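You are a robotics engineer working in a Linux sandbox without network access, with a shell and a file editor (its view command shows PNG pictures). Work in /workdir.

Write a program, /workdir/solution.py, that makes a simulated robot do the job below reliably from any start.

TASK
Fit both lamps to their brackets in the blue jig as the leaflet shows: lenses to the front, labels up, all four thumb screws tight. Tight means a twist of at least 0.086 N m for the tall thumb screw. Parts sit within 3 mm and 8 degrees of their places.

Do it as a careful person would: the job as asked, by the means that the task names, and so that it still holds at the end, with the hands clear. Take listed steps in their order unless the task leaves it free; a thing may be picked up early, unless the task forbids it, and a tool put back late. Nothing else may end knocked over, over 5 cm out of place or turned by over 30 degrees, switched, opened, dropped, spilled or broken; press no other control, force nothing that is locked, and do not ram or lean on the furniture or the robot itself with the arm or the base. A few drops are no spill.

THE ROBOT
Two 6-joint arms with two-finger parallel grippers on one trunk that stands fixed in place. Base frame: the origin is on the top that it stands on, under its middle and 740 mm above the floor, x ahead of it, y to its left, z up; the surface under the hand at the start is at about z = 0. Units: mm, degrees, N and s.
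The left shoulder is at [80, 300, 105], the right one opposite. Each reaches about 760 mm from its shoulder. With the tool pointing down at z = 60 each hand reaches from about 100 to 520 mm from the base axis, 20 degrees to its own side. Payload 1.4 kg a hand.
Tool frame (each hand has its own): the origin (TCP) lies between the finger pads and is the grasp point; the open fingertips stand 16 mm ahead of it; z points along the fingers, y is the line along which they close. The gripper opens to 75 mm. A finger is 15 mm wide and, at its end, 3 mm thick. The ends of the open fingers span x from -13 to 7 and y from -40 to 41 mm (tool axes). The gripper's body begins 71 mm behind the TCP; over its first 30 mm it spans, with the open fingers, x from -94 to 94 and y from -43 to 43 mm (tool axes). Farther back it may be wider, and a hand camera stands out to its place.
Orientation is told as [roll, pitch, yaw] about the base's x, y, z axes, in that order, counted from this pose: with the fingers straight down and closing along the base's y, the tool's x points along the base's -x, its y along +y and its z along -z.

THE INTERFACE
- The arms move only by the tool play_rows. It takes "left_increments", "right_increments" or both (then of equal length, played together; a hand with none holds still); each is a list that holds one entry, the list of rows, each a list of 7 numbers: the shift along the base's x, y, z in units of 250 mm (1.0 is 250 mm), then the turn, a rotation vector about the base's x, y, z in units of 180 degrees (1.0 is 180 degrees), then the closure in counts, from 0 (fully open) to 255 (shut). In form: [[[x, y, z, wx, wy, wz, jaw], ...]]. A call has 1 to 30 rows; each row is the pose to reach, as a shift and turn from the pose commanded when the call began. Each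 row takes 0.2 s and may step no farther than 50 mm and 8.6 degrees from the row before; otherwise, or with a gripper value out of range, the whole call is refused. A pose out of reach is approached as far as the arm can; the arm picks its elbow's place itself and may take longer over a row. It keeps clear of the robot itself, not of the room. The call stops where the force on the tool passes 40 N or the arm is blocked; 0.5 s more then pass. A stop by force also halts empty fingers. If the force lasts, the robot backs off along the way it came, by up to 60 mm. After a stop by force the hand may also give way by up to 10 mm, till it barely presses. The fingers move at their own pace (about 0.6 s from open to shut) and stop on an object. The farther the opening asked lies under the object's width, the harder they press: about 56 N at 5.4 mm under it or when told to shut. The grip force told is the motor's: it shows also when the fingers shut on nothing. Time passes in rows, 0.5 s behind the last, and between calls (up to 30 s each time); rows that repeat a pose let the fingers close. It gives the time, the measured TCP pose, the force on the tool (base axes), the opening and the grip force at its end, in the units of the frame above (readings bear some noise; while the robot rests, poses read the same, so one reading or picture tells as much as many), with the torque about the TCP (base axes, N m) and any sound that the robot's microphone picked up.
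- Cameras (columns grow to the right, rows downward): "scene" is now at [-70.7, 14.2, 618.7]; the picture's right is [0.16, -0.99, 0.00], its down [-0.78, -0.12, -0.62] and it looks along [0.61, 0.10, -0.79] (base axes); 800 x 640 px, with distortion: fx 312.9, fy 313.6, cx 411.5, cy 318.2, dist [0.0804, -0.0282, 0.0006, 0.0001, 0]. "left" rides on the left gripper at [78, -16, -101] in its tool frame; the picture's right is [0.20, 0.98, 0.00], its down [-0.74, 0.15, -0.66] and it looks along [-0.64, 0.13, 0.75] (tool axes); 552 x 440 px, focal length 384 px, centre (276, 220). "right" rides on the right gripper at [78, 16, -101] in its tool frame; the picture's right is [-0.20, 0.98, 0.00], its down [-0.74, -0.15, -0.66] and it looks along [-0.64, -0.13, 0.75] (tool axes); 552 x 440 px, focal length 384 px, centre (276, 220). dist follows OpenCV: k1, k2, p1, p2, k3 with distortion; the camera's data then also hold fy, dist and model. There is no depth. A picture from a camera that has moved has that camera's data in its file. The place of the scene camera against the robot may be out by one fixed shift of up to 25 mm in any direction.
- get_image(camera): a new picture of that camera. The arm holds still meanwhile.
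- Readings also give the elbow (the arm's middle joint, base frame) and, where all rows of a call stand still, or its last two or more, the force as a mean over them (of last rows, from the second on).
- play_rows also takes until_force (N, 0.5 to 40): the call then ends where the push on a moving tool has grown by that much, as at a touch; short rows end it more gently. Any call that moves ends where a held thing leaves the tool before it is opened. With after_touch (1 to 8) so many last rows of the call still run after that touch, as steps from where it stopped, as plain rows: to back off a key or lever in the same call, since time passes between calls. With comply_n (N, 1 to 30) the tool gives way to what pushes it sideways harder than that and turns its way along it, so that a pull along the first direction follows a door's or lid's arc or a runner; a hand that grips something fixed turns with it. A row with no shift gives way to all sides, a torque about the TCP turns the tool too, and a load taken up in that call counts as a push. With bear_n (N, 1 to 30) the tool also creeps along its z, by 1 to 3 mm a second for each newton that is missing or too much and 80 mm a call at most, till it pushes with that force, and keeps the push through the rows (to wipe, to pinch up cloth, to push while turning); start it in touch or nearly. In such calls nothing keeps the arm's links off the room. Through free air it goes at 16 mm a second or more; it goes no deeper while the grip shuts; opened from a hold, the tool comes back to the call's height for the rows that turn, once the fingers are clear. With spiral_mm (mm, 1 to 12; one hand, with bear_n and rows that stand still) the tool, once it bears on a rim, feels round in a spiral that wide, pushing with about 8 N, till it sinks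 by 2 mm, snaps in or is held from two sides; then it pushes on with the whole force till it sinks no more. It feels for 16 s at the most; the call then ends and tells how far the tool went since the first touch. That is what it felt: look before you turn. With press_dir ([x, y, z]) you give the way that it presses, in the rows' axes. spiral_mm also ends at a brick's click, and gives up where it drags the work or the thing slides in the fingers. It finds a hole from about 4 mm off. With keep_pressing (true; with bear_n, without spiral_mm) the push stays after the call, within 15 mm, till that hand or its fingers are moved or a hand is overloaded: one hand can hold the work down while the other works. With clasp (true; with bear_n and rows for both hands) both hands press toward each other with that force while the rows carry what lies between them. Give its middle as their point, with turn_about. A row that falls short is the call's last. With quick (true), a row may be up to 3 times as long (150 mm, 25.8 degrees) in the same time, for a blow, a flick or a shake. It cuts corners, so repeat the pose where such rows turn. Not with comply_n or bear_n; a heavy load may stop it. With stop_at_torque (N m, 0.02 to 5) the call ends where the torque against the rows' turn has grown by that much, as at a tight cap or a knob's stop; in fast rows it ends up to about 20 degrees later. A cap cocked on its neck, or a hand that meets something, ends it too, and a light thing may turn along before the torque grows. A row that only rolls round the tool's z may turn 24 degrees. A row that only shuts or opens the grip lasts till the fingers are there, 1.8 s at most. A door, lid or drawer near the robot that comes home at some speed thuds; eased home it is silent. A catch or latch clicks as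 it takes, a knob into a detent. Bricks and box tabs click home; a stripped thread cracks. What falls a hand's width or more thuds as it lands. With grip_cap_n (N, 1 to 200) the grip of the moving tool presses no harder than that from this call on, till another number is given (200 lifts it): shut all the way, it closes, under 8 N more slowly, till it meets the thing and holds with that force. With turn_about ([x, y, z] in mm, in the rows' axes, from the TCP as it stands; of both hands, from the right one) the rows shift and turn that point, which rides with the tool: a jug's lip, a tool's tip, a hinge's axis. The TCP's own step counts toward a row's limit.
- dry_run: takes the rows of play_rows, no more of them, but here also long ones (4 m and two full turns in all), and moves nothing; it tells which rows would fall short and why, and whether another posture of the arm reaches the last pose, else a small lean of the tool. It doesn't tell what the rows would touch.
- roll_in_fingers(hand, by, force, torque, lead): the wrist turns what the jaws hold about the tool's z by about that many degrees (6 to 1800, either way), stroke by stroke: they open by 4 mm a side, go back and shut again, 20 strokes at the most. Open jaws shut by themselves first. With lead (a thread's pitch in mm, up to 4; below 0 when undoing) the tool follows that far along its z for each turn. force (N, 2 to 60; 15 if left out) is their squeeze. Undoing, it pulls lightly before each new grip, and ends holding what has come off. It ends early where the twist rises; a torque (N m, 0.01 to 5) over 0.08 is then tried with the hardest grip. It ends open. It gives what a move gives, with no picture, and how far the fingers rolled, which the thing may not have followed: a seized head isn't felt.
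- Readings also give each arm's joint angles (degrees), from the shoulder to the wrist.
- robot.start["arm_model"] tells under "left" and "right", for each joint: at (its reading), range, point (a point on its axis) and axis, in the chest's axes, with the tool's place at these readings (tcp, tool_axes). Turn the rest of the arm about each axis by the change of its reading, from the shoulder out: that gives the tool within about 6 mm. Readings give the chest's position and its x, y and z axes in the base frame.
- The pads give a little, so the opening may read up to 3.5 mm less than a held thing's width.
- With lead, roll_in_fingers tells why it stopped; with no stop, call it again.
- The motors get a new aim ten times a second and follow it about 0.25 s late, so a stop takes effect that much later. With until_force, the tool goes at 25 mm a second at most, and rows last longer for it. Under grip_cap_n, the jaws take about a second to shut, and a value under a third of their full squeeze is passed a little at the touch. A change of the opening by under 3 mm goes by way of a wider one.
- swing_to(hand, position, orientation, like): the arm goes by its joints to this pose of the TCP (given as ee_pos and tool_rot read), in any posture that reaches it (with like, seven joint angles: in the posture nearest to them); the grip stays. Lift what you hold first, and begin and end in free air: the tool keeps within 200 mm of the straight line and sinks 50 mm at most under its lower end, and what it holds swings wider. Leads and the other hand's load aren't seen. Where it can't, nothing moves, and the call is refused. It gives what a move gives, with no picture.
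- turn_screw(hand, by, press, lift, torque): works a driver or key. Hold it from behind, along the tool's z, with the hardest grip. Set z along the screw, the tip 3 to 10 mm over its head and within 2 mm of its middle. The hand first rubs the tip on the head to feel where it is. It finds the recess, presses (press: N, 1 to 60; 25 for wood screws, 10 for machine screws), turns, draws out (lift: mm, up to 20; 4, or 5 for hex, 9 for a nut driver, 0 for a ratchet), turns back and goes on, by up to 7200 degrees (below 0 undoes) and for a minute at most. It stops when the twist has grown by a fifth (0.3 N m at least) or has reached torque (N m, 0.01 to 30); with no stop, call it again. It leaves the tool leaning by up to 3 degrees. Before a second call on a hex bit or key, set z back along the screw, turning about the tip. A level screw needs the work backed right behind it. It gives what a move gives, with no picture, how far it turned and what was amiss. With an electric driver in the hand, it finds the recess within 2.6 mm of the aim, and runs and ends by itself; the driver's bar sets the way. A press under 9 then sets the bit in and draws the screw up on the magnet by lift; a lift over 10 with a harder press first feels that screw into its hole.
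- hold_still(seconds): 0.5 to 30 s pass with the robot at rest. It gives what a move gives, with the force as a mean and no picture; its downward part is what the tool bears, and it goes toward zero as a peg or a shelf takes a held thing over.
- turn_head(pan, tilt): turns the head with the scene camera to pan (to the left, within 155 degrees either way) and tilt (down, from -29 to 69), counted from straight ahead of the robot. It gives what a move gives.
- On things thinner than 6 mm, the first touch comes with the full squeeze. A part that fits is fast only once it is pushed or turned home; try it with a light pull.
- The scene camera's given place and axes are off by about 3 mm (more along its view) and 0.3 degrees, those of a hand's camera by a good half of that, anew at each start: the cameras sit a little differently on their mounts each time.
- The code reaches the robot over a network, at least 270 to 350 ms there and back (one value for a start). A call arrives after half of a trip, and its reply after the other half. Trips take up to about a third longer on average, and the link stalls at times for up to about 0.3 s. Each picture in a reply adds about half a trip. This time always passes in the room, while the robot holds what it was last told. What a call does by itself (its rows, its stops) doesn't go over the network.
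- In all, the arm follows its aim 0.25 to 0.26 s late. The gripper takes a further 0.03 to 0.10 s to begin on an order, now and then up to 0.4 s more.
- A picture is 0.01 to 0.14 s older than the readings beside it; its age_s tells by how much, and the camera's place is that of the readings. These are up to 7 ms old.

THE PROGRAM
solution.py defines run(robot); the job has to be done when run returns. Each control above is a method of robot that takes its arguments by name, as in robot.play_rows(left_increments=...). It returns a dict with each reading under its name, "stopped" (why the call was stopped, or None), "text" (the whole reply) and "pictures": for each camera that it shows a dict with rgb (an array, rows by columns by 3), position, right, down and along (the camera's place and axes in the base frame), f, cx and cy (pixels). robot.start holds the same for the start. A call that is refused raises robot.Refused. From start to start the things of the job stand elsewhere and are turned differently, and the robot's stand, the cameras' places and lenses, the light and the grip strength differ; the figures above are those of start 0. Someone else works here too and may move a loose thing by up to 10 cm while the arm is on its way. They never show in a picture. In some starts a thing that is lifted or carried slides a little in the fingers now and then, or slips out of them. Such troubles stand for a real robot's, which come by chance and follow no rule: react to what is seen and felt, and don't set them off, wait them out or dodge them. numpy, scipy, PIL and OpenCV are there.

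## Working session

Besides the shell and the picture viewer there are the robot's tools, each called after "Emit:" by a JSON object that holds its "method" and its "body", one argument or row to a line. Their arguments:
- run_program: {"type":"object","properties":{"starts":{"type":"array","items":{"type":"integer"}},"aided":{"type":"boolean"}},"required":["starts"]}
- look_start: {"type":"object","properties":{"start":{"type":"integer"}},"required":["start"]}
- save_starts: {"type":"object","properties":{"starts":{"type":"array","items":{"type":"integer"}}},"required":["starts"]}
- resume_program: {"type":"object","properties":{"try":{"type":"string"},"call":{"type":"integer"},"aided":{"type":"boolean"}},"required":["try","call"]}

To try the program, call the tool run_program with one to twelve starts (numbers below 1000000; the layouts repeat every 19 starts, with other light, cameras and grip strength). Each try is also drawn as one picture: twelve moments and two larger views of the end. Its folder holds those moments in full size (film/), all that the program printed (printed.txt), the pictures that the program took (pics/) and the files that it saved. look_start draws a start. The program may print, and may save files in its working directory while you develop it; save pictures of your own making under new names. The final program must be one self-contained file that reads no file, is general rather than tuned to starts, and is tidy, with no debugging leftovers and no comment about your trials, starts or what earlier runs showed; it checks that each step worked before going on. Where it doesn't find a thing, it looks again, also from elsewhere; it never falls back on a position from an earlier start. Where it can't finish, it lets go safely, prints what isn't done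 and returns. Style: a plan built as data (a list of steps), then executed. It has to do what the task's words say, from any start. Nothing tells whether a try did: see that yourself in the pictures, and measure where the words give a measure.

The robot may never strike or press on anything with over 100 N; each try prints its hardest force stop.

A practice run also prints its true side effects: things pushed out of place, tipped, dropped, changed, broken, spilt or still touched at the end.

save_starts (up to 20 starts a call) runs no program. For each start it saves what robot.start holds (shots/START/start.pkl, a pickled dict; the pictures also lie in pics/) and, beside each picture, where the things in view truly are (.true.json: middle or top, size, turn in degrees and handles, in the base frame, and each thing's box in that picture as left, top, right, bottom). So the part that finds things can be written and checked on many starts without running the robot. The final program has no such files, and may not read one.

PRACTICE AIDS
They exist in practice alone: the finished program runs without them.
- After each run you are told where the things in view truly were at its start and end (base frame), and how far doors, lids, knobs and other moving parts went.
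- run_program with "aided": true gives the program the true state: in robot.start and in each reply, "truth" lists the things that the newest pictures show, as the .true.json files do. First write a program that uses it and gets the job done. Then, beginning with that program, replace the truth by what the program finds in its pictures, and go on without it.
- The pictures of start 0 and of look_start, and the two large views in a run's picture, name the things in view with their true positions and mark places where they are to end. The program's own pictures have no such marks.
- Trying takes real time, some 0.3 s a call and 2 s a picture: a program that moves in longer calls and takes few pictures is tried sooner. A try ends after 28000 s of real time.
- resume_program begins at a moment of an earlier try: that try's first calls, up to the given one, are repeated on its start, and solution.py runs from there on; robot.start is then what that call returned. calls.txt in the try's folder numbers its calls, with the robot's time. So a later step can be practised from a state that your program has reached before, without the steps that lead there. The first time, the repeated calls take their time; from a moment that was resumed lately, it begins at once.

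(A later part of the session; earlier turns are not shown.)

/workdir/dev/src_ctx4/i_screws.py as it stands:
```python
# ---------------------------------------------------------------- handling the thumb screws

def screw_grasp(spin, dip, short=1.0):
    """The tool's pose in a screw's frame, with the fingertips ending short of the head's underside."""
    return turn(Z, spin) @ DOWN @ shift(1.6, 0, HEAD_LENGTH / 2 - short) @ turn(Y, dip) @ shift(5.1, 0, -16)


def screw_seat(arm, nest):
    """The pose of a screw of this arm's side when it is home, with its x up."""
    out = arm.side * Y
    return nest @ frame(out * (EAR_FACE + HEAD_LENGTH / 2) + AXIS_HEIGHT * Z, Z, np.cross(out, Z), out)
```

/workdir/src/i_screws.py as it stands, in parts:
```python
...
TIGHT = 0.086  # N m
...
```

```bash
cd /workdir; cat src/h_carry.py src/j_plan.py
```

```text
# ---------------------------------------------------------------- picking parts up and seating them

def pitched(tip, degrees):
    """A tool pose with the fingertips at a point, closing along y, and the hand leaning toward -x."""
    return shift(tip) @ turn(Y, -degrees) @ DOWN @ shift(-16 * Z)


def backed(pose, distance):
    return pose @ shift(-distance * Z)


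def seat_of(shape, nest):
    return nest @ shift((AXIS_HEIGHT if shape is LAMP else 0) * Z)


def see_standing(cell, view, thing, mm):
    """Refine the pose of a thing that stands on the table; tells whether it is there."""
    doubts = ([mm, mm, 3], 0.3) if thing.shape is SCREW else ([mm, mm, 1.5], [0.5, 0.5, 1.5 * mm])
    fit = cell.sight(view, thing.shape, thing.pose, *doubts, but=thing)
    if fit.share > 0.7 and fit.support > (14 if thing.shape is SCREW else 40):
        thing.pose = fit.place
        return True
    return False


def seek(cell, view, thing):
    """Find a thing in a hand's picture, although it may have been moved; tells whether it is there."""
    expected = thing.pose
    others = [other for other in cell.things if other is not thing and other.shape is thing.shape]
    found = spot_things(cell, view, lambda points: norm(points[:, :2] - expected[:2, 3], axis=1) < 150,
                        [thing.shape], 0.3)
    found = [seen for seen in found if all(norm(seen.pose[:2, 3] - other.pose[:2, 3]) > 25 for other in others)]
    for seen in sorted(found, key=lambda seen: norm(seen.pose[:2, 3] - expected[:2, 3])):
        thing.pose = seen.pose
        if see_standing(cell, view, thing, 5):
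            thing.in_holder = seen.in_holder
            return True
    thing.pose = expected
    return False


def grasp_options(thing, seat):
    """Ways to hold a bracket or a lamp with which it can be both picked up and seated."""
    turns_and_sides = product((0, 180), (1, -1)) if thing.shape is BRACKET else [(0, 0)]
    for (flip, side), pitch in product(turns_and_sides, range(-15, 50, 5)):
        if thing.shape is BRACKET:
            grasp = pitched((0, side * (EAR_FACE - EAR_THICKNESS / 2), AXIS_HEIGHT - 13), pitch)
        else:
            grasp = pitched((0, 0, 13 + 5.5 * np.sin(np.radians(pitch))), pitch)
        at_table, at_seat = thing.pose @ turn(Z, flip) @ grasp, seat @ grasp
        yield -0.2 * abs(pitch - 15), [at_table, backed(at_table, 32), at_seat, shift(36 * Z) @ at_seat], (flip, grasp)


def holds(arm, shape):
    return abs(arm.opening - WIDTHS[shape]) < (4 if shape is not BRACKET else 2.5)


def close_on(cell, arm, thing, in_hand):
    """Shut the fingers on a thing, which then is the arm's load."""
    arm.open_to(0)
    if not holds(arm, thing.shape):
        raise Trouble("the fingers did not close on the part")
    cell.things.remove(thing)
    arm.load, thing.pose, thing.in_holder = thing, in_hand, False


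def take(cell, arm, thing, grasp):
    """From a little way back, grasp a bracket or a lamp and lift it."""
    if thing.shape is BRACKET:
        arm.open_to(24)
    for _ in range(3):
        arm.settle(backed(thing.pose @ grasp, 26), tolerance=1.2, tries=2)
        arm.ease(shift(-Z) @ thing.pose @ grasp, pace=4)
        if norm((arm.pose - thing.pose @ grasp)[:3, 3]) < 3.5:
            break
        arm.ease(backed(thing.pose @ grasp, 32), pace=6)
        if not see_standing(cell, arm.look(), thing, 4):
            raise Trouble("the part is not where it was seen")
    else:
        raise Trouble("the fingers do not get around the part")
    slip = (inv(arm.pose) @ thing.pose - inv(grasp))[:3, 3] * [1, 0, 1]
    close_on(cell, arm, thing, shift(slip) @ inv(grasp))
    arm.move(shift(45 * Z) @ arm.pose, pace=10)
    see_held(cell, arm, arm.look(), 3)


def pick_up(cell, arm, thing, seat):
    """Find a bracket or a lamp on the table from close by, and take it."""
    middle = thing.shape.corners.mean(0)
    for _ in range(4):
        flip, grasp = cell.choose(arm, grasp_options(thing, seat), but=thing)
        thing.pose = before = thing.pose @ turn(Z, flip)
        if not seek(cell, cell.look_at(arm, apply(thing.pose, middle), thing.pose @ grasp, 215), thing):
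            raise Trouble("the part is not where it was seen")
        if thing.shape is BRACKET and thing.pose[:3, 0] @ before[:3, 0] < 0:
            thing.pose = thing.pose @ turn(Z, 180)
        if norm(gap(thing.pose, before) * [1, 1, 1, 1, 1, 2]) > 40:
            continue
        cell.travel(arm, arm.posture(backed(thing.pose @ grasp, 32), exact=False))
        arm.settle(backed(thing.pose @ grasp, 32), tolerance=2.5, tries=2)
        if see_standing(cell, arm.look(), thing, 3):
            return take(cell, arm, thing, grasp)
    raise Trouble("the part does not stay in one place")


def see_held(cell, arm, view, mm):
    """Refine the pose of a bracket or a lamp in the fingers, where it may have slid or swung."""
    load, tool = arm.load, arm.pose

    def fit_from(slid, swung, mm):
        guess = tool @ shift(slid * Z) @ shift(10 * Z) @ turn(Y, swung) @ shift(-10 * Z) @ load.pose
        return cell.sight(view, load.shape, guess, [mm, 1, mm], [1.5, 1.5 * mm, 1.5], but=load, axes=tool)

    fit = fit_from(0, 0, mm)
    if fit.share < 0.8:
        fits = [fit_from(slid, swung, 3) for slid, swung in ((4, 0), (9, 0), (2, 9), (2, -9))]
        fit = max([fit] + fits, key=lambda each: each.share + 0.03 * (each is fit))
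    if fit.share < 0.62 or not holds(arm, load.shape):
        raise Trouble("the part is no longer in the fingers as it was")
    load.pose = inv(tool) @ fit.place


def see_nest(cell, arm, view, number):
    """Where a nest is as this arm reckons its own place, by the picture if that shows enough of it."""
    fit = cell.sight(view, NEST, cell.nest(number), 2.5, 0.6)
    if fit.share > 0.7 and fit.support > 60:
        arm.nests[number] = fit.place
    return cell.nest(number, arm)


def lower_into(cell, arm, number, x):
    """Set the load down in a nest, coming from x and along its rear wall; tells whether it went all the way in."""
    load = arm.load
    high, low, to_wall = (54, 40, 0.5) if load.shape is LAMP else (40, 22, 2.5)

    def tool_for(x, z):
        return seat_of(load.shape, cell.nest(number, arm)) @ shift(x, 0, z) @ inv(load.pose)

    cell.travel(arm, arm.posture(tool_for(x, high), exact=False))
    see_held(cell, arm, arm.look(), 1.5)
    arm.settle(tool_for(x, low), tolerance=1.5, tries=2)
    view = arm.look()
    see_held(cell, arm, view, 1.0)
    see_nest(cell, arm, view, number)
    arm.settle(tool_for(x, low - 4), tolerance=1.0)
    arm.ease(tool_for(x, 10), tool_for(to_wall, 6), tool_for(0.5, -1.5), pace=2.5, push=-4 * Z)
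    miss = gap(arm.pose @ load.pose, tool_for(0, 0) @ load.pose)
    if miss[2] < 2.2 and norm(miss[:2]) < 4:
        arm.play(arm.shaken(arm.joints))
        return True
    arm.ease(tool_for(x, low), pace=4)
    return False


def seat_part(cell, shape, number):
    """Put a bracket into a nest, or a lamp into the bracket there."""
    arm = cell.left
    if not arm.load:
        if not cell.loose(shape):
            raise Trouble("no such part is in sight")
        thing = max(cell.loose(shape), key=lambda thing: min(norm(thing.pose[:2, 3] - arm.chain.points[0, :2]), 230)
                    - 0.1 * norm(thing.pose[:2, 3] - cell.jig[:2, 3]))
        pick_up(cell, arm, thing, seat_of(shape, cell.nest(number, arm)))
    for x in (0, -1.5, 1.5):
        thing, grasp = arm.load, inv(arm.load.pose)
        if not lower_into(cell, arm, number, x):
            continue
        arm.open_to(75 if shape is LAMP else 16)
        arm.load, thing.pose = None, seat_of(shape, cell.nest(number, arm))
        cell.things.append(thing)
        arm.ease(backed(arm.pose, 20), pace=5)
        arm.move(backed(arm.pose, 20))
        arm.open_to(75)
        view = cell.look_at(arm, apply(cell.nest(number), 25 * Z), arm.pose, 205)
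        seat = seat_of(shape, see_nest(cell, arm, view, number))
        fit = cell.sight(view, shape, seat, 1.5, 2, but=thing)
        miss = gap(fit.place, seat)
        if fit.share < 0.55:
            raise Trouble("the part does not show in its nest")
        if norm(miss[:3]) < 4.5 and norm(miss[3:]) < 8:
            thing.pose, thing.fitted = seat, True
            return
        thing.pose = fit.place
        take(cell, arm, thing, grasp)
    raise Trouble("the part does not go into its nest")


# ---------------------------------------------------------------- the plan

FRONT, REAR = 0, 1
ATTEMPTS = 5


def clear_hands(cell):
    for arm in cell.arms.values():
        cell.park(arm)


PLAN = [
    ("find the jig", get_ready, ()),
    ("calibrate the arms on the jig", calibrate, ()),
    ("put a bracket into the rear nest", seat_part, (BRACKET, REAR)),
    ("put a bracket into the front nest", seat_part, (BRACKET, FRONT)),
    ("put a lamp into the rear bracket", seat_part, (LAMP, REAR)),
    ("put a lamp into the front bracket", seat_part, (LAMP, FRONT)),
    ("fit and tighten the rear lamp's left screw", fit_screw, ("left", REAR)),
    ("fit and tighten the front lamp's left screw", fit_screw, ("left", FRONT)),
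    ("fit and tighten the rear lamp's right screw", fit_screw, ("right", REAR)),
    ("fit and tighten the front lamp's right screw", fit_screw, ("right", FRONT)),
    ("take the hands away", clear_hands, ()),
]


def regroup(cell):
    """After a mishap, draw the hands back and look over the table anew."""
    for arm in cell.arms.values():
        if arm.load and not holds(arm, arm.load.shape):
            arm.load = None
        if arm.pose[2, 3] < 160:
            back_off(arm)
        if not arm.load:
            arm.open_to(75)
    if cell.jig is not None:
        survey(cell)


def carry_out(cell, title, step, arguments):
    """Attempt one step of the plan until it works; tells whether it did."""
    for attempt in range(ATTEMPTS):
        try:
            if attempt:
                regroup(cell)
            step(cell, *arguments)
            return True
        except (Trouble, cell.robot.Refused) as trouble:
            print(f"Could not {title}: {trouble}.")
    return False


def run(robot):
    cell = Cell(robot)
    for number, entry in enumerate(PLAN):
        if not carry_out(cell, *entry):
            print("Not done: " + "; ".join(title for title, _, _ in PLAN[number:]) + ".")
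            return
    print("Both lamps are fitted and all four screws are tight.")
```

```bash
cd /workdir; cat src/i_screws.py
```

```text
# ---------------------------------------------------------------- handling the thumb screws

DIP = 30.0  # by how much the fingers lean against a screw's axis
LOWER_TIP = np.array([-5.1, 0, 16])  # the corner of the fingertips that lies deepest along a screw
PITCH = 0.7
TIGHT = 0.086  # N m


def screw_grasp(spin, short=1.0):
    """The tool's pose in a screw's frame, with the fingertips ending short of the head's underside."""
    return turn(Z, spin) @ DOWN @ shift(1.6, 0, HEAD_LENGTH / 2 - short) @ turn(Y, DIP) @ shift(-LOWER_TIP)


def screw_seat(arm, nest):
    """The pose of a screw of this arm's side when it is home, with its x up."""
    out = arm.side * Y
    return nest @ frame(out * (EAR_FACE + HEAD_LENGTH / 2) + AXIS_HEIGHT * Z, Z, np.cross(out, Z), out)


def choose_screw_grasp(cell, arm, screw):
    """The best way for an arm to hold a screw that stands upright."""
    grasps = [screw_grasp(spin) for spin in range(0, 360, 15)]
    options = [(0, [shift(rise * Z) @ screw.pose @ grasp for rise in (-10, 55)], grasp) for grasp in grasps]
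    return cell.choose(arm, options, but=screw)


def can_take(cell, arm, screw):
    try:
        tool = screw.pose @ choose_screw_grasp(cell, arm, screw)
    except OutOfReach:
        return False
    return cell.room(arm, arm.posture(tool, exact=False), cell.obstacles(screw), whole=False) > 8


def see_screw_held(cell, arm):
    """Refine where the head lies between the fingers; the camera looks along the screw."""
    screw, tool = arm.load, arm.pose
    fit = cell.sight(arm.look(), SCREW, tool @ screw.pose, [3, 0.5, 1.0], 0.1, but=screw, axes=tool @ screw.pose)
    if not holds(arm, SCREW) or fit.share < 0.6:
        raise Trouble("the screw is no longer in the fingers as it was")
    screw.pose = screw.pose @ shift((inv(tool @ screw.pose) @ fit.place)[:3, 3] * [1, 1, 0])


def pick_screw(cell, arm, screw):
    """Take a screw that stands in the holder or on the table; the fingertips feel for the surface first."""
    for _ in range(4):
        before, grasp = screw.pose, choose_screw_grasp(cell, arm, screw)
        cell.travel(arm, arm.posture(shift(55 * Z) @ screw.pose @ grasp))
        if not seek(cell, arm.look(), screw):
            raise Trouble("the screw is not where it was seen")
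        screw.pose = shift(screw.pose[:3, 3])
        if norm((screw.pose - before)[:2, 3]) > 20:
            continue
        arm.open_to(38)
        arm.settle(shift(16 * Z) @ screw.pose @ grasp, tolerance=2, tries=2)
        if see_standing(cell, arm.look(), screw, 2):
            break
    else:
        raise Trouble("the screw does not stay in one place")
    clear = (1 if screw.in_holder else 1 + SHANK_LENGTH) * Z
    tool = shift(clear) @ arm.feel_down(shift(screw.pose[:3, 3] - clear) @ grasp, LOWER_TIP)
    arm.settle(tool, tolerance=1.0)
    close_on(cell, arm, screw, inv(screw_grasp(0)))
    arm.ease(shift(12 * Z) @ arm.pose, pace=3)
    arm.move(shift(25 * Z) @ arm.pose)
    see_screw_held(cell, arm)


def meeting_place(cell):
    """A screw, stood where the table is clear and both arms can hold it."""
    boxes, places = cell.obstacles(), []
    for x, y in product(range(140, 240, 15), range(-120, 121, 20)):
        beyond = [np.abs(apply(to_box, [x, y, 5]) - (low + high) / 2) - (high - low) / 2 for to_box, low, high in boxes]
        free = min(norm(np.maximum(each, 0)) for each in beyond)
        places.append((min(free, 70) - 0.1 * abs(y) - 0.1 * abs(x - 190), x, y))
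    for _, x, y in sorted(places, reverse=True):
        screw = Thing(SCREW, shift(x, y, SHANK_LENGTH + HEAD_LENGTH / 2))
        if all(can_take(cell, arm, screw) for arm in cell.arms.values()):
            return screw
    raise OutOfReach("there is no place that both hands reach")


def stand_screw(cell, arm):
    """Stand the held screw on its shank for the other hand."""
    screw, place = arm.load, meeting_place(cell)
    tool = place.pose @ choose_screw_grasp(cell, arm, place)
    cell.travel(arm, arm.posture(shift(55 * Z) @ tool))
    arm.settle(shift(8 * Z) @ tool, tolerance=2, tries=2)
    tool = arm.feel_down(tool, apply(screw.pose, -place.pose[2, 3] * Z))
    arm.ease(shift(0.5 * Z) @ tool)
    stood = shift(*(arm.pose @ screw.pose)[:2, 3], place.pose[2, 3])
    arm.open_to(38)
    arm.load, screw.pose = None, stood
    cell.things.append(screw)
    arm.move(shift(20 * Z) @ arm.pose, shift(55 * Z) @ arm.pose, pace=7)


def fetch_screw(cell, arm):
    """Get a screw into this hand, by way of the other one if none is in its reach."""
    other = cell.other(arm)
    screws = sorted(cell.loose(SCREW), key=lambda screw: (screw.in_holder, -screw.pose[1, 3]))
    screw = other.load or next((screw for screw in screws if can_take(cell, arm, screw)), None)
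    if screw is None:
        screw = next((screw for screw in screws if can_take(cell, other, screw)), None)
        if screw is None:
            raise Trouble("no screw is in sight and in reach")
        cell.park(arm)
        pick_screw(cell, other, screw)
    if other.load:
        stand_screw(cell, other)
    cell.park(other)
    pick_screw(cell, arm, screw)


def press_lamp(cell, arm, number):
    """Press a lamp down into its nest with the shut fingers."""
    top = apply(cell.nest(number, arm), [-6, 6 * arm.side, AXIS_HEIGHT + LAMP_HALF_HEIGHT])
    options = []
    for roll, dip in product(range(-40, 50, 10), (32, 40, 48)):
        tool = shift(top) @ from_side(arm, roll, dip) @ shift(-5, 0, -16)
        options.append((-0.1 * abs(roll) - 0.2 * abs(dip - 44), [shift(-8 * Z) @ tool, shift(35 * Z) @ tool], tool))
    tool = cell.choose(arm, options)
    arm.open_to(0)
    cell.travel(arm, arm.posture(shift(35 * Z) @ tool))
    arm.settle(shift(7 * Z) @ tool, tolerance=2, tries=2)
    arm.ease(shift(-3 * Z) @ tool, pace=2, push=-12 * Z)
    if norm((arm.pose - tool)[:3, 3] * [0.5, 0.5, 1]) > 7:
        raise Trouble(f"the {arm.hand} hand does not rest on the lamp")


def grip_lamp(cell, arm, number):
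    """Hold a lamp by its front and back and press it down, so that it cannot turn along with its screw."""
    tip = cell.nest(number, arm) @ shift(2.7, 7 * arm.side, AXIS_HEIGHT + 10)
    tools = [(dip, tip @ from_side(arm, 0, dip) @ shift(-16 * Z)) for dip in range(28, 54, 4)]
    tool = cell.choose(arm, [(-0.2 * abs(dip - 42), [tool, backed(tool, 45)], tool) for dip, tool in tools])
    arm.open_to(72)
    arm.settle(backed(tool, 45), tolerance=3, tries=2)
    arm.settle(tool, tolerance=1.2, tries=2)
    arm.open_to(0)
    if abs(arm.opening - LAMP_DEPTH) > 6:
        raise Trouble(f"the {arm.hand} hand did not close on the lamp")
    arm.play(arm.shaken(arm.joints, push=-7 * Z))


class Screwing:
    """One hand's work on one screw. Its place is told by how far out from home it is, and by the hand's spin."""

    def __init__(self, cell, arm, number):
        self.cell, self.arm, self.number = cell, arm, number
        self.seat, self.in_hand = screw_seat(arm, cell.nest(number, arm)), inv(screw_grasp(0))
        self.spins = self.free_spins()
        self.middle, self.sweep = np.median(self.spins), self.spins[0] - self.spins[-1]
        self.screw, self.turned, self.idle_twists = None, 0.0, []

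    def tool(self, spin, out, aside=(0, 0)):
        return self.seat @ shift(*aside, out) @ turn(Z, spin) @ inv(self.in_hand)

    def place(self):
        """Where the hand has the head, in the seat's frame."""
        return (inv(self.seat) @ self.arm.pose @ self.in_hand)[:3, 3]

    def out(self):
        """How far from home the head should be by now."""
        return max(3.3 - PITCH * self.turned / 360, 0.7)

    def free_spins(self):
        """The longest stroke that the arm can make about the screw, in the sense that tightens it."""
        boxes, runs, last = self.cell.obstacles(), [], None
        for spin in np.arange(75, -76, -7.5):
            postures = [self.arm.posture(self.tool(spin, out)) for out in (0, 12)]
            if any(q is None for q in postures) or self.cell.room(self.arm, postures[0], boxes, whole=False) < 8:
                last = None
                continue
            if last is None or np.abs(postures[0] - last).max() > 20:
                runs.append([])
            runs[-1].append(spin)
            last = postures[0]
        spins = max(runs, key=len, default=[])
        if len(spins) < 5:
            raise OutOfReach(f"the {self.arm.hand} hand has no room to turn the screw")
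        return sorted(sorted(spins, key=abs)[:12], reverse=True)

    def approach(self):
        arm = self.arm
        self.in_hand = arm.load.pose if arm.load else inv(screw_grasp(0))
        self.cell.travel(arm, arm.posture(self.tool(self.middle, 45), exact=False))

    def take_aim(self):
        """Come close and see where the nest is from there."""
        arm = self.arm
        arm.settle(self.tool(self.middle, 16), tolerance=2, tries=2)
        self.seat = screw_seat(arm, see_nest(self.cell, arm, arm.look(), self.number))

    def try_thread(self, aside):
        """Push the screw through the ear and begin to turn it; tells whether it then withstands a light pull."""
        arm, end = self.arm, max(self.middle - 30, self.spins[-1])
        self.take_aim()
        arm.settle(self.tool(self.middle, 12, aside), tolerance=0.7)
        arm.ease(self.tool(self.middle, -1.5, aside), pace=1.0)
        arm.ease(self.tool(end, -1.5, aside), pace=25)
        pulled = self.place()[2] + 11
        arm.ease(self.tool(end, pulled, aside), pace=3)
        caught = self.place()[2] < pulled - 2.5
        if caught:
            arm.ease(self.tool(end, pulled - 11, aside), pace=6)
        return caught

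    def start_thread(self):
        arm = self.arm
        if not any(self.try_thread(aside) for aside in [(0, 0), (-1.2, 0), (1.2, 0), (0, 1.2), (0, -1.2)]):
            raise Trouble("the screw does not take in its thread")
        self.screw, self.turned, arm.load = arm.load, 0.0, None
        self.screw.pose, self.screw.fitted, self.in_hand = self.seat, True, inv(screw_grasp(0))
        self.cell.things.append(self.screw)

    def regain_head(self):
        """Bring the open fingers back around the head, and forget the screw if it has fallen out."""
        arm = self.arm
        arm.open_to(40)
        self.take_aim()
        arm.ease(self.tool(self.middle, self.out()), pace=3)
        arm.open_to(17.5)
        if not holds(arm, SCREW):
            self.cell.things.remove(self.screw)
            self.screw = None
            raise Trouble("the screw is no longer in the lamp")

    def stroke(self, grip, gauge):
        """Take a fresh grip on the head and turn it on; with gauge, end so that the twist can be read."""
        arm, joints, path = self.arm, self.arm.joints, []
        for spin in self.spins[::-1]:
            joints = arm.chain.solve(self.tool(spin, self.out()), joints, 3, LEANING)[0]
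            path.append(joints)
        here = heading(inv(self.seat) @ arm.pose @ self.in_hand)
        back = arm.led([q for q, spin in zip(path, self.spins[::-1]) if spin > here] or path[-1:])
        forth = arm.led(path[-2::-1], path[-1]) + (arm.shaken(path[0]) if gauge else [])
        arm.play([arm.command] + back + back[-1:] + forth, [32] * (1 + len(back)) + [grip] * (1 + len(forth)))
        if not holds(arm, SCREW):
            raise Trouble("the fingers lost the screw's head")
        self.turned += self.sweep

    def twist(self):
        """The torque with which the screw resists, in N m."""
        arm = self.arm
        force, torque = (np.array(arm.reply[f"{arm.hand}_{name}"]) for name in ("wrist_force", "ft_torque"))
        lever = (arm.pose - arm.pose @ self.in_hand)[:3, 3] / 1000
        return (torque + np.cross(lever, force)) @ self.seat[:3, 2]

    def run_in(self):
        """Turn the screw most of the way in with a light grip, noting what the twist reads while it runs free."""
        while self.turned < 1250:
            gauge = self.turned > 0 and len(self.idle_twists) < 3
            self.stroke(17.5, gauge)
            self.idle_twists += [self.twist()] if gauge else []

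    def tighten(self):
        """Turn on with the full grip till two strokes in a row end with about twice the twist that is asked."""
        last = 0.0
        for _ in range(int(1600 / self.sweep)):
            self.stroke(0, gauge=True)
            twist = self.twist() - np.mean(self.idle_twists)
            if min(twist, last) > 1.4 * TIGHT and twist + last > 4 * TIGHT:
                return
            last = twist
        raise Trouble("the screw does not get tight")


def back_off(arm):
    """Draw the hand back along its fingers, which first let go of whatever is not their load."""
    if arm.load is None and 5 < arm.opening < 60:
        arm.play([arm.braced(arm.joints)] * 2)
        arm.open_to(arm.opening + 20)
    arm.ease(backed(arm.pose, 16), pace=4)
    arm.move(backed(arm.pose, 30))


def fit_screw(cell, hand, number):
    """Put a screw through an ear into the lamp and tighten it, while the other hand holds the lamp."""
    arm = cell.arms[hand]
    helper = cell.other(arm)
    work = cell.screwings[hand, number] = cell.screwings.get((hand, number)) or Screwing(cell, arm, number)
    if not (arm.load or work.screw):
        fetch_screw(cell, arm)
    work.approach()
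    press_lamp(cell, helper, number)
    if work.screw:
        work.regain_head()
    else:
        work.start_thread()
    work.run_in()
    back_off(helper)
    grip_lamp(cell, helper, number)
    work.tighten()
    for each in (arm, helper):
        back_off(each)
        each.open_to(75)
```

```bash
cd /workdir; cat dev/hook.py dev/full.py dev/res.py dev/lib.py dev/dv.py dev/t_reach.py dev/mk.sh
```

```text
# ======== dev hooks
import pickle as _pk, os as _os, time as _time, traceback as _tb
np.set_printoptions(precision=2,suppress=True,linewidth=200)
_N={'call':0,'pic':0,'t':0}; _VIEWS=[]
NAME={id(JIG):'JIG',id(NEST):'NEST',id(BRACKET):'BRACKET',id(LAMP):'LAMP',id(SCREW):'SCREW'}
class Spy:
    def __init__(s,r): _N['robot']=s; s.r=r; s.start=r.start; s.Refused=r.Refused; s.verbose=False
    def __getattr__(s,n):
        f=getattr(s.r,n)
        def g(**k):
            o=f(**k); _N['call']+=1
            if 't' in o: _N['t']=o['t']
            if _N['t']>_N.get('cap',1900): raise RuntimeError('time cap')
            if o.get('pictures') and o.get('truth'): _N['truth']=o['truth']
            if o.get('stopped'): tell(f"STOPPED {n}: {o['stopped']}")
            extra={a:b for a,b in o.items() if not a.startswith(('left_','right_','chest','head','right joints','left joints')) and a not in('stops so far','stopped','text','t','pictures','taken','truth')}
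            if extra: say('  NOTE',n,extra)
            return o
        return g
_LOG=open('log.txt','w')
def say(*a): print(f"[{_N['call']} {_N['t']:.0f}s]",*a,flush=True,file=_LOG)
def tell(*a): say(*a); print(f"[{_N['call']} {_N['t']:.0f}s]",*a,flush=True)
_vi=View.__init__
def _vinit(s,p):
    _vi(s,p); s.no=_N['call']; s.items=[]; _VIEWS.append(s)
    while len(_VIEWS)>1: _flush(_VIEWS.pop(0))
View.__init__=_vinit
def _flush(v):
    _os.makedirs('dbg',exist_ok=True)
    d={k:x for k,x in v.__dict__.items() if k not in('smooth','blueness','brightness','rgb','blocked')}
    d['png']=cv2.imencode('.jpg',v.rgb[...,::-1],[1,96,cv2.IMWRITE_JPEG_SAMPLING_FACTOR,cv2.IMWRITE_JPEG_SAMPLING_FACTOR_444])[1]; d['blocked']=np.packbits(v.blocked)
    _pk.dump(d,open(f'dbg/{v.no:04d}.pkl','wb'))
_fi=Fit.__init__
def _finit(s,view,shape,guess,doubt,reach=8.0,others=()):
    _fi(s,view,shape,guess,doubt,reach,others)
    view.items.append(dict(name=NAME.get(id(shape),'?'),pose=s.pose,guess=guess,share=s.share,support=s.support,doubt=doubt,reach=reach,others=[(NAME.get(id(a)),b) for a,b in others]))
Fit.__init__=_finit
_sight=Cell.sight
def _s(s,view,shape,pose,*a,**k):
    f=_sight(s,view,shape,pose,*a,**k); say('  sight',NAME.get(id(shape)),f'share {f.share:.2f} n {f.support:.0f} at',f.place[:3,3],'moved',gap(f.place,pose)); return f
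Cell.sight=_s
_settle=Arm.settle
def _st(s,goal,*a,**k):
    c=_N['call']; m=_settle(s,goal,*a,**k); say('  settle',s.hand,f"{_N['call']-c} calls",gap(s.pose,goal),'bias',s.bias); return m
Arm.settle=_st
_play=Arm.play
def _pl(s,path,*a,**k):
    try: _play(s,path,*a,**k)
    finally: say('    play',s.hand[0],len(path),'at',s.pose[:3,3],'q-cmd',s.joints-path[-1]+s.bias,'open',s.opening,s.reply[s.hand+'_gripper_force'],'F',s.reply[s.hand+'_wrist_force'])
Arm.play=_pl
_ease=Arm.ease
def _ea(s,*g,**k):
    o=_ease(s,*g,**k); say('  ease',s.hand,gap(s.pose,g[-1]),k.get('push','')); return o
Arm.ease=_ea
_look=Arm.look
def _lk(s):
    v=_look(s); v.hand=s.hand; v.tool=s.pose; v.mount=s.mount; v.opening=s.opening; return v
Arm.look=_lk
def things(cell):
    for t in cell.things: say('   ',NAME[id(t.shape)],t.pose[:3,3],f'head {heading(t.pose):.0f} lean {lean(t.pose):.0f}',t.fitted,round(getattr(t,'score',0),2))
class _P(_pk.Pickler):
    def persistent_id(s,o):
        if isinstance(o,Spy): return 'robot'
        if isinstance(o,Shape): return NAME[id(o)]
        if isinstance(o,type) and o.__name__ in('Cell','Arm','Chain','Thing'): return o.__name__
def checkpoint(cell,tag=''):
    _os.makedirs('ck',exist_ok=True)
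    for a in cell.arms.values(): a.reply={k:v for k,v in a.reply.items() if k!='pictures'}
    def enc(o):
        if isinstance(o,(Cell,Arm,Chain,Thing,Screwing)):
            if id(o) not in memo: memo[id(o)]=d={'__cls':type(o).__name__}; d.update({k:enc(v) for k,v in o.__dict__.items()})
            return memo[id(o)]
        if isinstance(o,Spy): return ('__ref','robot')
        if isinstance(o,Shape): return ('__ref',NAME[id(o)])
        if isinstance(o,list): return [enc(v) for v in o]
        if isinstance(o,dict): return {k:enc(v) for k,v in o.items()}
        return o
    memo={}; _pk.dump(enc(cell),open(f"ck/{_N['call']:04d}.pkl",'wb')); say('checkpoint',tag)
def restore(path,robot):
    memo={}; G=globals()
    def dec(o):
        if isinstance(o,dict) and '__cls' in o:
            if id(o) not in memo:
                memo[id(o)]=n=object.__new__(G[o['__cls']]); n.__dict__.update({k:dec(v) for k,v in o.items() if k!='__cls'})
            return memo[id(o)]
        if isinstance(o,tuple) and len(o)==2 and isinstance(o[0],str) and o[0]=='__ref': return robot if o[1]=='robot' else G[o[1]]
        if isinstance(o,list): return [dec(v) for v in o]
        if isinstance(o,dict): return {k:dec(v) for k,v in o.items()}
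        return o
    _N['call']=int(_os.path.basename(path)[:4])
    return dec(_pk.load(open(path,'rb')))
_run=run
def run(robot):
    try: main(Spy(robot))
    except Exception: tell(_tb.format_exc()[-700:])
    finally:
        for v in _VIEWS: _flush(v)

def truth(robot,tag='',near=(300,20),cam='right'):
    o=robot.get_image(camera=cam); T=o.get('truth') or []
    if isinstance(T,dict): T=T.get('things',T)
    say('      TRUE',tag,[(t['name'].split()[-1],t['centre'],t['yaw'],t['tilt'],{k:v for k,v in t.items() if k not in('name','centre','yaw','tilt','size','box','foot_top_z')}) for t in T if abs(t['centre'][0]-near[0])<50 and abs(t['centre'][1]-near[1])<90])
    return o

_AIDED=[None]
def near_truth(cam,at,r=75,names=('screw','bracket','lamp')):
    "aided only: the true things near a point"
    robot=_N['robot']
    if 'truth' not in robot.start and not _AIDED[0]: return ''
    T=robot.get_image(camera=cam).get('truth') or []
    return [(t['name'].split()[-1],[int(c) for c in t['centre']],t['yaw'],t['tilt']) for t in T if t['name'].split()[-1] in names and norm(np.array(t['centre'][:2])-at[:2])<r]
def _wrap(name,after):
    G=globals(); f=G[name]
    def g(*a,**k):
        say('>',name)
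        o=f(*a,**k); after(o,*a,**k); return o
    G[name]=g
_wrap('lower_into',lambda o,cell,arm,n,x:say('LOWERED',o,x,gap(arm.pose@arm.load.pose,seat_of(arm.load.shape,cell.nest(n,arm))),near_truth(arm.hand,cell.nest(n)[:3,3])))
_wrap('take',lambda o,cell,arm,th,g:say('TAKEN',gap(th.pose,inv(g)),arm.opening))
_wrap('pick_screw',lambda o,cell,arm,th:say('PICKED',th.pose[:3,3],arm.opening,arm.reply[arm.hand+'_gripper_force'],(arm.pose@th.pose)[:3,3],near_truth(arm.hand,arm.pose[:3,3],25)))
_wrap('stand_screw',lambda o,cell,arm:say('STOOD',cell.things[-1].pose[:3,3],near_truth(arm.hand,arm.pose[:3,3],40)))
_wrap('grip_lamp',lambda o,cell,arm,n:say('GRIPPED',arm.pose[:3,3]-cell.nest(n)[:3,3],arm.opening,arm.reply[arm.hand+'_wrist_force'],near_truth(arm.hand,cell.nest(n)[:3,3])))
_wrap('press_lamp',lambda o,cell,arm,n:say('HELD',arm.pose[:3,3]-cell.nest(n)[:3,3],arm.reply[arm.hand+'_wrist_force']))
def _sv(o,cell,*a):
    things(cell); say('TRUTH',[(t['name'].split()[-1],[int(c) for c in t['centre']],t['yaw'],t['tilt']) for t in _N.get('truth',[]) if 'leaflet' not in t['name']])
_wrap('survey',_sv)
_fd=Arm.feel_down
def _fdn(s,goal,tip):
    o=_fd(s,goal,tip); say('  FELT',(o-goal)[2,3].round(1)); return o
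Arm.feel_down=_fdn
_stt=Screwing.try_thread
def _sth(s,aside):
    o=_stt(s,aside); say('THREAD',o,aside,s.place(),near_truth(s.arm.hand,s.cell.nest(s.number)[:3,3])); return o
Screwing.try_thread=_sth
_sk=Screwing.stroke
def _stk(s,grip,gauge):
    out=s.out()
    try: _sk(s,grip,gauge)
    finally:
        h=s.cell.other(s.arm); h.heed(s.arm.reply)
        say('STROKE',f'out {out:.1f}',s.place(),f'spin {heading(inv(s.seat)@s.arm.pose@s.in_hand):.0f}',f'twist {s.twist():.3f}' if gauge else '',s.arm.opening,s.arm.reply[s.arm.hand+'_gripper_force'],'helper',h.pose[:3,3]-s.cell.nest(s.number)[:3,3],near_truth(s.arm.hand,s.cell.nest(s.number)[:3,3]) if grip==0 else '')
Screwing.stroke=_stk
_print=print
def play_plan(cell,first=0,last=99):
    for k,entry in enumerate(PLAN):
        if first<=k<=last:
            say('=====',k,entry[0]); 
            if not carry_out(cell,*entry): tell('GAVE UP',k); return
            checkpoint(cell,f'after step {k}')
    tell('DONE')
def print(*a,**k):
    if 'file' not in k and not k: say('PRINT',*a)
    _print(*a,**k)
def resume(robot,*paths):
    "the checkpoint that matches robot.start"
    def d(p):
        c=restore('/workdir/runs/'+p,robot); t=max(a.reply['t'] for a in c.arms.values())
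        return abs(t-robot.start['t'])+0.01*norm(np.array(c.left.reply['left_ee_pos'])-robot.start['left_ee_pos'])
    p=min(paths,key=d); cell=restore('/workdir/runs/'+p,robot); say('resumed',p); _AIDED[0]=True
    if not hasattr(cell,'screwings'): cell.screwings={}
    for t in cell.things:
        if not hasattr(t,'in_holder'): t.in_holder=t.shape is SCREW and t.pose[2,3]>16.5
    for a in cell.arms.values():
        if not hasattr(a,'hull'): a.hull=np.vstack([dotted(box(-94, 14, -48, 48, -101, -66), 25), dotted(box(14, 60, -15, 15, -115, -85), 25),apply(a.mount, dotted(box(-16, 16, -16, 16, -24, 2), 20))])
    return cell
def _vstroke(self, grip, gauge):
    arm, joints, path = self.arm, self.arm.joints, []
    self.count=getattr(self,'count',0)+1; v=self.count%4
    for spin in self.spins[::-1]:
        joints = arm.chain.solve(self.tool(spin, self.out()), joints, 3, LEANING)[0]
        path.append(joints)
    here = heading(inv(self.seat) @ arm.pose @ self.in_hand)
    back = arm.led([q for q, spin in zip(path, self.spins[::-1]) if spin > here] or path[-1:])
    forth = arm.led(path[-2::-1], path[-1]) + (arm.shaken(path[0]) if gauge else [])
    if v==2 and self.count<12:
        arm.play([arm.command] + back,[32]*(1+len(back))); say('VBACK',self.place(),arm.joints-path[-1])
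        arm.open_to(grip); say('VSHUT',self.place(),arm.joints-path[-1])
        arm.play(forth)
    else:
        pause={0:[],1:back[-1:]*2,2:[],3:arm.shaken(path[-1])[-5:]}[v]
        arm.play([arm.command] + back + pause + (pause or back)[-1:] + forth, [32] * (1 + len(back)+len(pause)) + [grip] * (1 + len(forth)))
    say('VAR',v,self.arm.hand,self.number,self.spins[0],self.spins[-1],(inv(turn(Z,self.spins[-1]))@shift(self.place()-self.out()*Z))[:3,3])
    if not holds(arm, SCREW):
        raise Trouble("the fingers lost the screw's head")
    self.turned += self.sweep
_sk=_vstroke
def main(robot):
    global ATTEMPTS; ATTEMPTS=3
    play_plan(Cell(robot))
def main(robot):
    global ATTEMPTS; ATTEMPTS=1
    cell=resume(robot,'025_start0/ck/0154.pkl','025_start2/ck/0146.pkl'); play_plan(cell,6,6)
import sys,glob,pickle,json
sys.path.insert(0,'/workdir/dev')
from mont import mont,pics
from zoom import zoom
import numpy as np
np.set_printoptions(precision=2,suppress=True,linewidth=170)
for f in sorted(glob.glob('/workdir/src/[a-z]_*.py')): exec(compile(open(f).read(),f,'exec'))
def draw(v,items,s=2,crop=None,gamma=.6):
    x0,y0,x1,y1=crop or (0,0,*v.rgb.shape[1::-1])
    im=cv2.resize((255*(v.rgb[y0:y1,x0:x1]/255.)**gamma).astype(np.uint8),None,fx=s,fy=s,interpolation=cv2.INTER_CUBIC)
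    for j,(sh,T) in enumerate(items):
        E=Edges(v,sh,T,2,[o for k,o in enumerate(items) if k!=j])
        for u in (E.pixels-[x0,y0]+.5)*s-.5: cv2.circle(im,(int(round(u[0])),int(round(u[1]))),1 if s>1 else 0,[(255,0,0),(255,255,0),(255,0,255),(0,255,255)][j%4],-1)
    return im
def around(v,sh,T,pad=12,size=None):
    u=v.pixels(apply(T,sh.corners)); c=(u.min(0)+u.max(0))/2; r=size/2 if size else (u.max(0)-u.min(0)).max()/2+pad
    H,W=v.rgb.shape[:2]
    return int(max(c[0]-r,0)),int(max(c[1]-r,0)),int(min(c[0]+r,W)),int(min(c[1]+r,H))
def pp(par): return {k:round(float(x),2) for k,x in par.items()}
def bundle(obs,fn,par,free,widths,psig={},tied=None):
    "obs: list of dict(view,pose,guess,doubt,others)"
    par=dict(par); p0=dict(par); n=len(free)
    for w in widths:
        sh=fn(par); dV=[]
        for a in free:
            q=dict(par); q[a]+=.01; dV.append((fn(q,True)-sh.corners)/.01)
        H=np.diag([1/psig.get(a,1.5)**2 for a in free]); b=H@np.array([par[a]-p0[a] for a in free]); keep=[]
        for o in obs:
            E=Edges(o['view'],sh,o['pose'],2.5*w+1,o.get('others',()))
            if len(E.points)<10: o['share']=0; continue
            r,wt,J=E.match(o['pose'],w); o['share']=wt[E.signed].mean()/.87; o['n']=len(r); wt=wt/(w*w)*(o['share']>.35)
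            G=J[:,:3]@o['pose'][:3,:3]; i,j=sh.ends[E.edge].T
            Jp=np.array([((d[i]*(1-E.along)+d[j]*E.along)*G).sum(1) for d in dV]).T
            P=inv(o['doubt']); A=inv(J.T@(J*wt[:,None])+P); B=Jp.T@(J*wt[:,None]); g=J.T@(wt*r)+P@gap(o['pose'],o['guess'])
            H=H+Jp.T@(Jp*wt[:,None])-B@A@B.T; b=b+Jp.T@(wt*r)-B@A@g; keep.append((o,A,B,g))
        x=-np.linalg.solve(H,b)
        for a,d in zip(free,x): par[a]+=d
        for o,A,B,g in keep: o['pose']=nudged(o['pose'],-A@(g+B.T@x))
    print('sd',dict(zip(free,np.sqrt(np.diag(inv(H))).round(2).tolist())))
    return par
def shp(tone,solids,marks,raw): return np.vstack(solids+[m for m,_ in marks]) if raw else Shape(tone,solids,marks)
def offline(path):
    G=globals(); src=open('/workdir/dev/hook.py').read()
    if 'restore' not in G:
        exec(src[src.index('NAME={'):src.index('class Spy')]+'import pickle as _pk, os as _os\n_N={}\n'+src[src.index('def restore'):src.index('def run(')],G)
    return G['restore']('/workdir/runs/'+path,None)
def rawview(run,no,arm):
    from PIL import Image
    p=json.load(open(f'/workdir/runs/{run}/pics/{no:03d}_{arm.hand}.json')); p['rgb']=np.array(Image.open(f'/workdir/runs/{run}/pics/{no:03d}_{arm.hand}.png').convert('RGB'))
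    class R:
        def get_image(s,camera): return {'pictures':{camera:p}}
    arm.robot=R(); return arm.look()
# dv.py RUN [numbers] [cols] [scale]: draw the debug views
from lib import *
import os
SH=dict(JIG=JIG,NEST=NEST,BRACKET=BRACKET,LAMP=LAMP,SCREW=SCREW)
def load(run,no):
    d=pickle.load(open(f'/workdir/runs/{run}/dbg/{no:04d}.pkl','rb')); v=object.__new__(View)
    rgb=cv2.imdecode(d.pop('png'),1)[...,::-1].copy()
    View.__init__(v,dict(rgb=rgb,position=d['pose'][:3,3],right=d['pose'][:3,0],down=d['pose'][:3,1],along=d['pose'][:3,2],f=d['focal'][0],fy=d['focal'][1],cx=d['centre'][0],cy=d['centre'][1]))
    b=np.unpackbits(d.pop('blocked'))[:rgb.shape[0]*rgb.shape[1]].reshape(rgb.shape[:2])>0
    v.__dict__.update(d); v.blocked=b; return v
def nums(run): return sorted(int(f[:4]) for f in os.listdir(f'/workdir/runs/{run}/dbg'))
def show(v,s=1,crop=None):
    last={}
    for it in v.items:
        if it['name'] in SH: last[(it['name'],tuple((it['pose'][:3,3]/25).round()))]=it
    x0,y0,x1,y1=crop or (0,0,*v.rgb.shape[1::-1])
    im=cv2.resize((255*(v.rgb[y0:y1,x0:x1]/255.)**.6).astype(np.uint8),None,fx=s,fy=s,interpolation=cv2.INTER_CUBIC if s>=1 else cv2.INTER_AREA)
    for j,it in enumerate(last.values()):
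        E=Edges(v,SH[it['name']],it['pose'],2,[(SH[a],b) for a,b in it['others'] if a in SH]); col=[(255,0,0),(255,255,0),(255,0,255),(0,255,255)][j%4]
        for u in (E.pixels-[x0,y0]+.5)*s-.5: cv2.circle(im,(int(round(u[0])),int(round(u[1]))),1 if s>1.5 else 0,col,-1)
        cv2.putText(im,f"{it['name']} {it['share']:.2f}",(4,32+14*j),0,.4,col,1)
    return im
if __name__=='__main__':
    run=sys.argv[1]; N=nums(run); print(N)
    if len(sys.argv)>2: N=eval(sys.argv[2])
    crop=eval(sys.argv[5]) if len(sys.argv)>5 else None
    mont([show(load(run,n),float(sys.argv[4]) if len(sys.argv)>4 else 1,crop) for n in N],cols=int(sys.argv[3]) if len(sys.argv)>3 else 3,gamma=1,labels=N)
from lib import *
import time
class R: pass
def truecell(s,seated=True):
    r=R(); r.start=pickle.load(open(f'/workdir/shots/{s}/start.pkl','rb')); cell=Cell(r)
    T=json.load(open(f'/workdir/shots/{s}/pics/000_scene.true.json'))
    find_jig(cell,View(r.start['pictures']['scene'])); jy=cell.jig[1,3]
    T=T['things'] if isinstance(T,dict) else T
    cell.jig=shift(299,jy,62); cell.backdrop[:]=299+200
    for t in T:
        c=np.array(t['centre'])
        if 'thumb' in t['name']:
            cell.things.append(Thing(SCREW,shift(c[0],c[1],20.5 if c[2]>12 else 12.5)))
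            if c[2]>12: cell.sockets.append(c[:2])
        if not seated and 'bracket' in t['name']: cell.things.append(Thing(BRACKET,shift(c[0],c[1],0)@turn(Z,t['yaw']+90)))
        if not seated and 'spot' in t['name']:
            P=shift(c[0],c[1],33.3)@turn(Z,t['yaw']+90)@shift(-6,0,0); cell.things.append(Thing(LAMP,P))
    if seated:
        for n in (0,1):
            for sh in (BRACKET,LAMP): t=Thing(sh,seat_of(sh,cell.nest(n))); t.fitted=True; cell.things.append(t)
    return cell
if __name__=='__main__':
  for s in eval(sys.argv[1]):
    cell=truecell(s); t0=time.time()
    out=f'{s} jig {cell.jig[1,3]:.0f} '
    for th in cell.loose(SCREW): out+=f"({th.pose[0,3]:.0f},{th.pose[1,3]:.0f}){'L' if can_take(cell,cell.left,th) else ''}{'R' if can_take(cell,cell.right,th) else ''} "
    try: m=meeting_place(cell); out+=f'meet {m.pose[:2,3]}'
    except Trouble as e: out+='NO MEET'
    for a in cell.arms.values():
        for n in (0,1):
            try: w=Screwing(cell,a,n); out+=f' {a.hand[0]}{n} {w.spins[-1]}..{w.spins[0]}'
            except Trouble: out+=f' {a.hand[0]}{n} NONE'
    print(out,f'{time.time()-t0:.0f}s',flush=True)
#!/bin/bash
# usage: mk.sh experiment.py
cd /workdir; cat src/[a-z]_*.py dev/hook.py dev/$1 > solution.py; python -c "import ast;ast.parse(open('solution.py').read())" && wc -l solution.py
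```

```bash
cd /workdir
cp -r src dev/src_ctx6
grep -h -B3 -A3 "meet the robot" runs/029_start22/log.txt runs/029_start29/log.txt | cut -c1-220 | head -70; cat dev/t_self2.py; grep -h "STROKE.*twist" runs/029_start2[34]/log.txt runs/029_start31/log.txt runs/029_start22/log.txt | awk '{for(i=1;i<=NF;i++) if($i=="twist") printf "%s ", $(i+1)} END{print ""}'
```

```text
[359 1033s]     play l 28 at [181.92   2.67  83.96] q-cmd [ 0.15 -0.39 -0.69  1.25 -0.58  0.91] open 75.0 0.1 F [-0.4, -1.2, 1.0]
[360 1033s]   sight SCREW share 0.99 n 34 at [187.74  -5.19  13.56] moved [-0.24  0.09  1.06 -0.01 -0.    0.  ]
[361 1035s]     play l 1 at [181.91   2.77  83.86] q-cmd [ 0.15 -0.41 -0.65  1.22 -0.58  0.91] open 38.1 0.1 F [-0.3, 0.1, 0.8]
[362 1037s]   NOTE play_rows {'left hand out of reach, approached as far as the arm can': "row 7 (row 7: the arm would meet the robot's body; short by 7.0 mm and 3.0 degrees)"}
[363 1038s]     play l 15 at [182.35  -9.85  52.66] q-cmd [ 0.38 -1.51 -0.98  0.85 -0.6   0.56] open 38.1 0.0 F [1.2, 0.0, -0.7]
[363 1038s] PRINT Could not fit and tighten the front lamp's left screw: the left hand was stopped: it would meet the robot.
[364 1040s]     play l 2 at [182.17 -10.06  52.87] q-cmd [ 0.03  0.03 -0.09  0.08  0.    0.04] open 38.1 0.0 F [0.2, 0.0, 0.3]
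[365 1041s]     play l 1 at [182.08 -10.07  52.97] q-cmd [ 0.05  0.02 -0.11  0.11  0.    0.06] open 58.0 0.1 F [0.5, 0.7, -0.3]
[366 1042s]   NOTE play_rows {'left hand out of reach, approached as far as the arm can': "row 1 (row 1: the arm would meet the robot's body; short by 4.0 mm and 1.0 degrees)"}
[367 1043s]     play l 9 at [179.65 -11.04  54.84] q-cmd [-1.02  1.26  1.45 -3.22 -0.03 -1.4 ] open 58.0 0.2 F [0.9, -0.1, 0.4]
[367 1043s] PRINT Could not fit and tighten the front lamp's left screw: the left hand was stopped: it would meet the robot.
[367 1043s] GAVE UP 7
--
[70 167s]   sight BRACKET share 0.82 n 117 at [456.9   15.6   61.25] moved [ 0.48  0.25 -0.38 -0.05 -0.04  0.19]
[70 167s] checkpoint after step 2
[70 167s] ===== 3 put a bracket into the front nest
[71 171s]   NOTE play_rows {'left hand out of reach, approached as far as the arm can': "row 12 (row 12: the arm would meet the robot's body; short by 5.0 mm and 0.0 degrees)"}
[72 172s]     play l 15 at [139.94 190.46 116.79] q-cmd [-0.04 -0.03 -1.16 -0.71 -0.69 -0.22] open 74.5 0.1 F [0.5, 0.3, -0.5]
[72 172s] PRINT Could not put a bracket into the front nest: the left hand was stopped: it would meet the robot.
[73 175s]     play l 9 at [135.98 189.09 132.1 ] q-cmd [ 0.02 -0.23  0.15 -0.33 -0.09 -0.04] open 74.5 0.2 F [0.0, 0.6, -1.7]
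[73 175s]   ease left [ 0.2  -0.83 -0.13 -0.38 -0.16 -0.07] 
[74 176s]   NOTE play_rows {'left hand out of reach, approached as far as the arm can': 'row 1 (row 1: joint 4 at its end (1 is at the shoulder); short by 8.0 mm and 0.0 degrees)'}
--
[80 185s]     SCREW [ 312.17 -161.71   20.5 ] head 0 lean 0 False 0
[80 185s]     SCREW [ 294.61 -208.44   20.5 ] head 0 lean 0 False 0
[80 185s] TRUTH [('bracket', [435, 20, 90], 90.0, 0), ('lamp', [387, 174, 33], -115.0, 90), ('bracket', [163, 222, 28], -70.0, 0), ('lamp', [350, 268, 33], -92.0, 90), ('screw', [257, -251, 17], -110.0, 0), ('screw', [27
[81 191s]   NOTE play_rows {'left hand out of reach, approached as far as the arm can': "row 16 (row 16: the arm would meet the robot's body; short by 12.0 mm and 2.0 degrees)"}
[82 192s]     play l 19 at [148.76 197.51 117.75] q-cmd [-4.73  0.77 -1.74 -0.62 -0.9  -2.92] open 74.5 0.0 F [0.2, -0.1, -0.3]
[82 192s] PRINT Could not put a bracket into the front nest: the left hand was stopped: it would meet the robot.
[83 195s]     play l 11 at [145.68 196.3  134.39] q-cmd [-0.23 -0.43 -0.06 -0.27 -0.05 -0.43] open 74.5 0.1 F [-0.7, 0.8, -0.3]
[83 195s]   ease left [ 0.92 -0.31  1.17 -0.51 -0.43 -0.2 ] 
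[84 196s]   NOTE play_rows {'left hand out of reach, approached as far as the arm can': 'row 1 (row 1: joint 4 at its end (1 is at the shoulder); short by 4.0 mm and 0.0 degrees)'}
--
[90 205s]     SCREW [ 312.17 -161.71   20.5 ] head 0 lean 0 False 0
[90 205s]     SCREW [ 294.61 -208.44   20.5 ] head 0 lean 0 False 0
[90 205s] TRUTH [('bracket', [435, 20, 90], 90.0, 0), ('lamp', [387, 174, 33], -115.0, 90), ('bracket', [163, 222, 28], -70.0, 0), ('lamp', [350, 268, 33], -92.0, 90), ('screw', [257, -251, 17], -110.0, 0), ('screw', [27
[91 212s]   NOTE play_rows {'left hand out of reach, approached as far as the arm can': "row 16 (row 16: the arm would meet the robot's body; short by 12.0 mm and 2.0 degrees)"}
[92 213s]     play l 19 at [147.93 197.18 120.03] q-cmd [-4.22  0.59 -2.18 -0.11 -0.76 -2.53] open 74.5 0.1 F [0.5, 0.3, 0.1]
[92 213s] PRINT Could not put a bracket into the front nest: the left hand was stopped: it would meet the robot.
[92 213s] GAVE UP 3
from t_reach import *
good,bad=pickle.load(open('/tmp/self.pkl','rb')); cell=truecell(0); arm=cell.left
def seg(p,a,b):
    t=np.clip((p-a)@(b-a)/((b-a)@(b-a)),0,1); return norm(p-a-t[:,None]*(b-a),axis=1).min()
H=np.vstack([hand_points(arm),finger_points(75)])
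def feat(q):
    T,P,A=arm.chain.unfold(q); p=apply(T,H); pl=np.vstack([p,P[3:6]])
    return [seg(p,P[0]*[1,1,0],P[0]+[0,0,30]),seg(p,P[1],P[2]),seg(pl,np.array([-40.,0,0]),np.array([-40.,0,600])),seg(pl,np.array([60.,-300,0]),np.array([60.,-300,200]))]
G=np.array([feat(q) for q in good]); B=np.array([feat(q) for q in bad])
best=[]
for r in product(range(30,100,5),range(30,90,5),range(30,130,10),(60,)):
    mb=(B>r).all(1).sum(); mg=(G<r).any(1).sum(); best.append((mb*25+mg,mb,mg,r))
for b in sorted(best)[:6]: print(b)
r=sorted(best)[0][3]
for q,f in zip(bad,B):
    if (f>r).all(): print(q.round(0),f.round(0),arm.chain.pose(q)[:3,3].round(0))
print(np.percentile(G,[0,1,3],axis=0).round(0))
0.050 -0.033 -0.085 0.091 -0.005 0.101 0.011 0.098 0.030 0.592 0.211 0.001 0.033 0.013 0.041 -0.010 0.022 -0.019 -0.002 0.061 0.041 -0.000 0.082 -0.114 -0.059 -0.030 0.108 0.098 0.080 0.185 0.188 0.082 0.081 -0.015 -0.010 -0.073 0.020 -0.019 0.033 0.026 -0.040 0.033 0.015 -0.016 0.036 0.053 -0.095 0.109 0.215 0.286 
```

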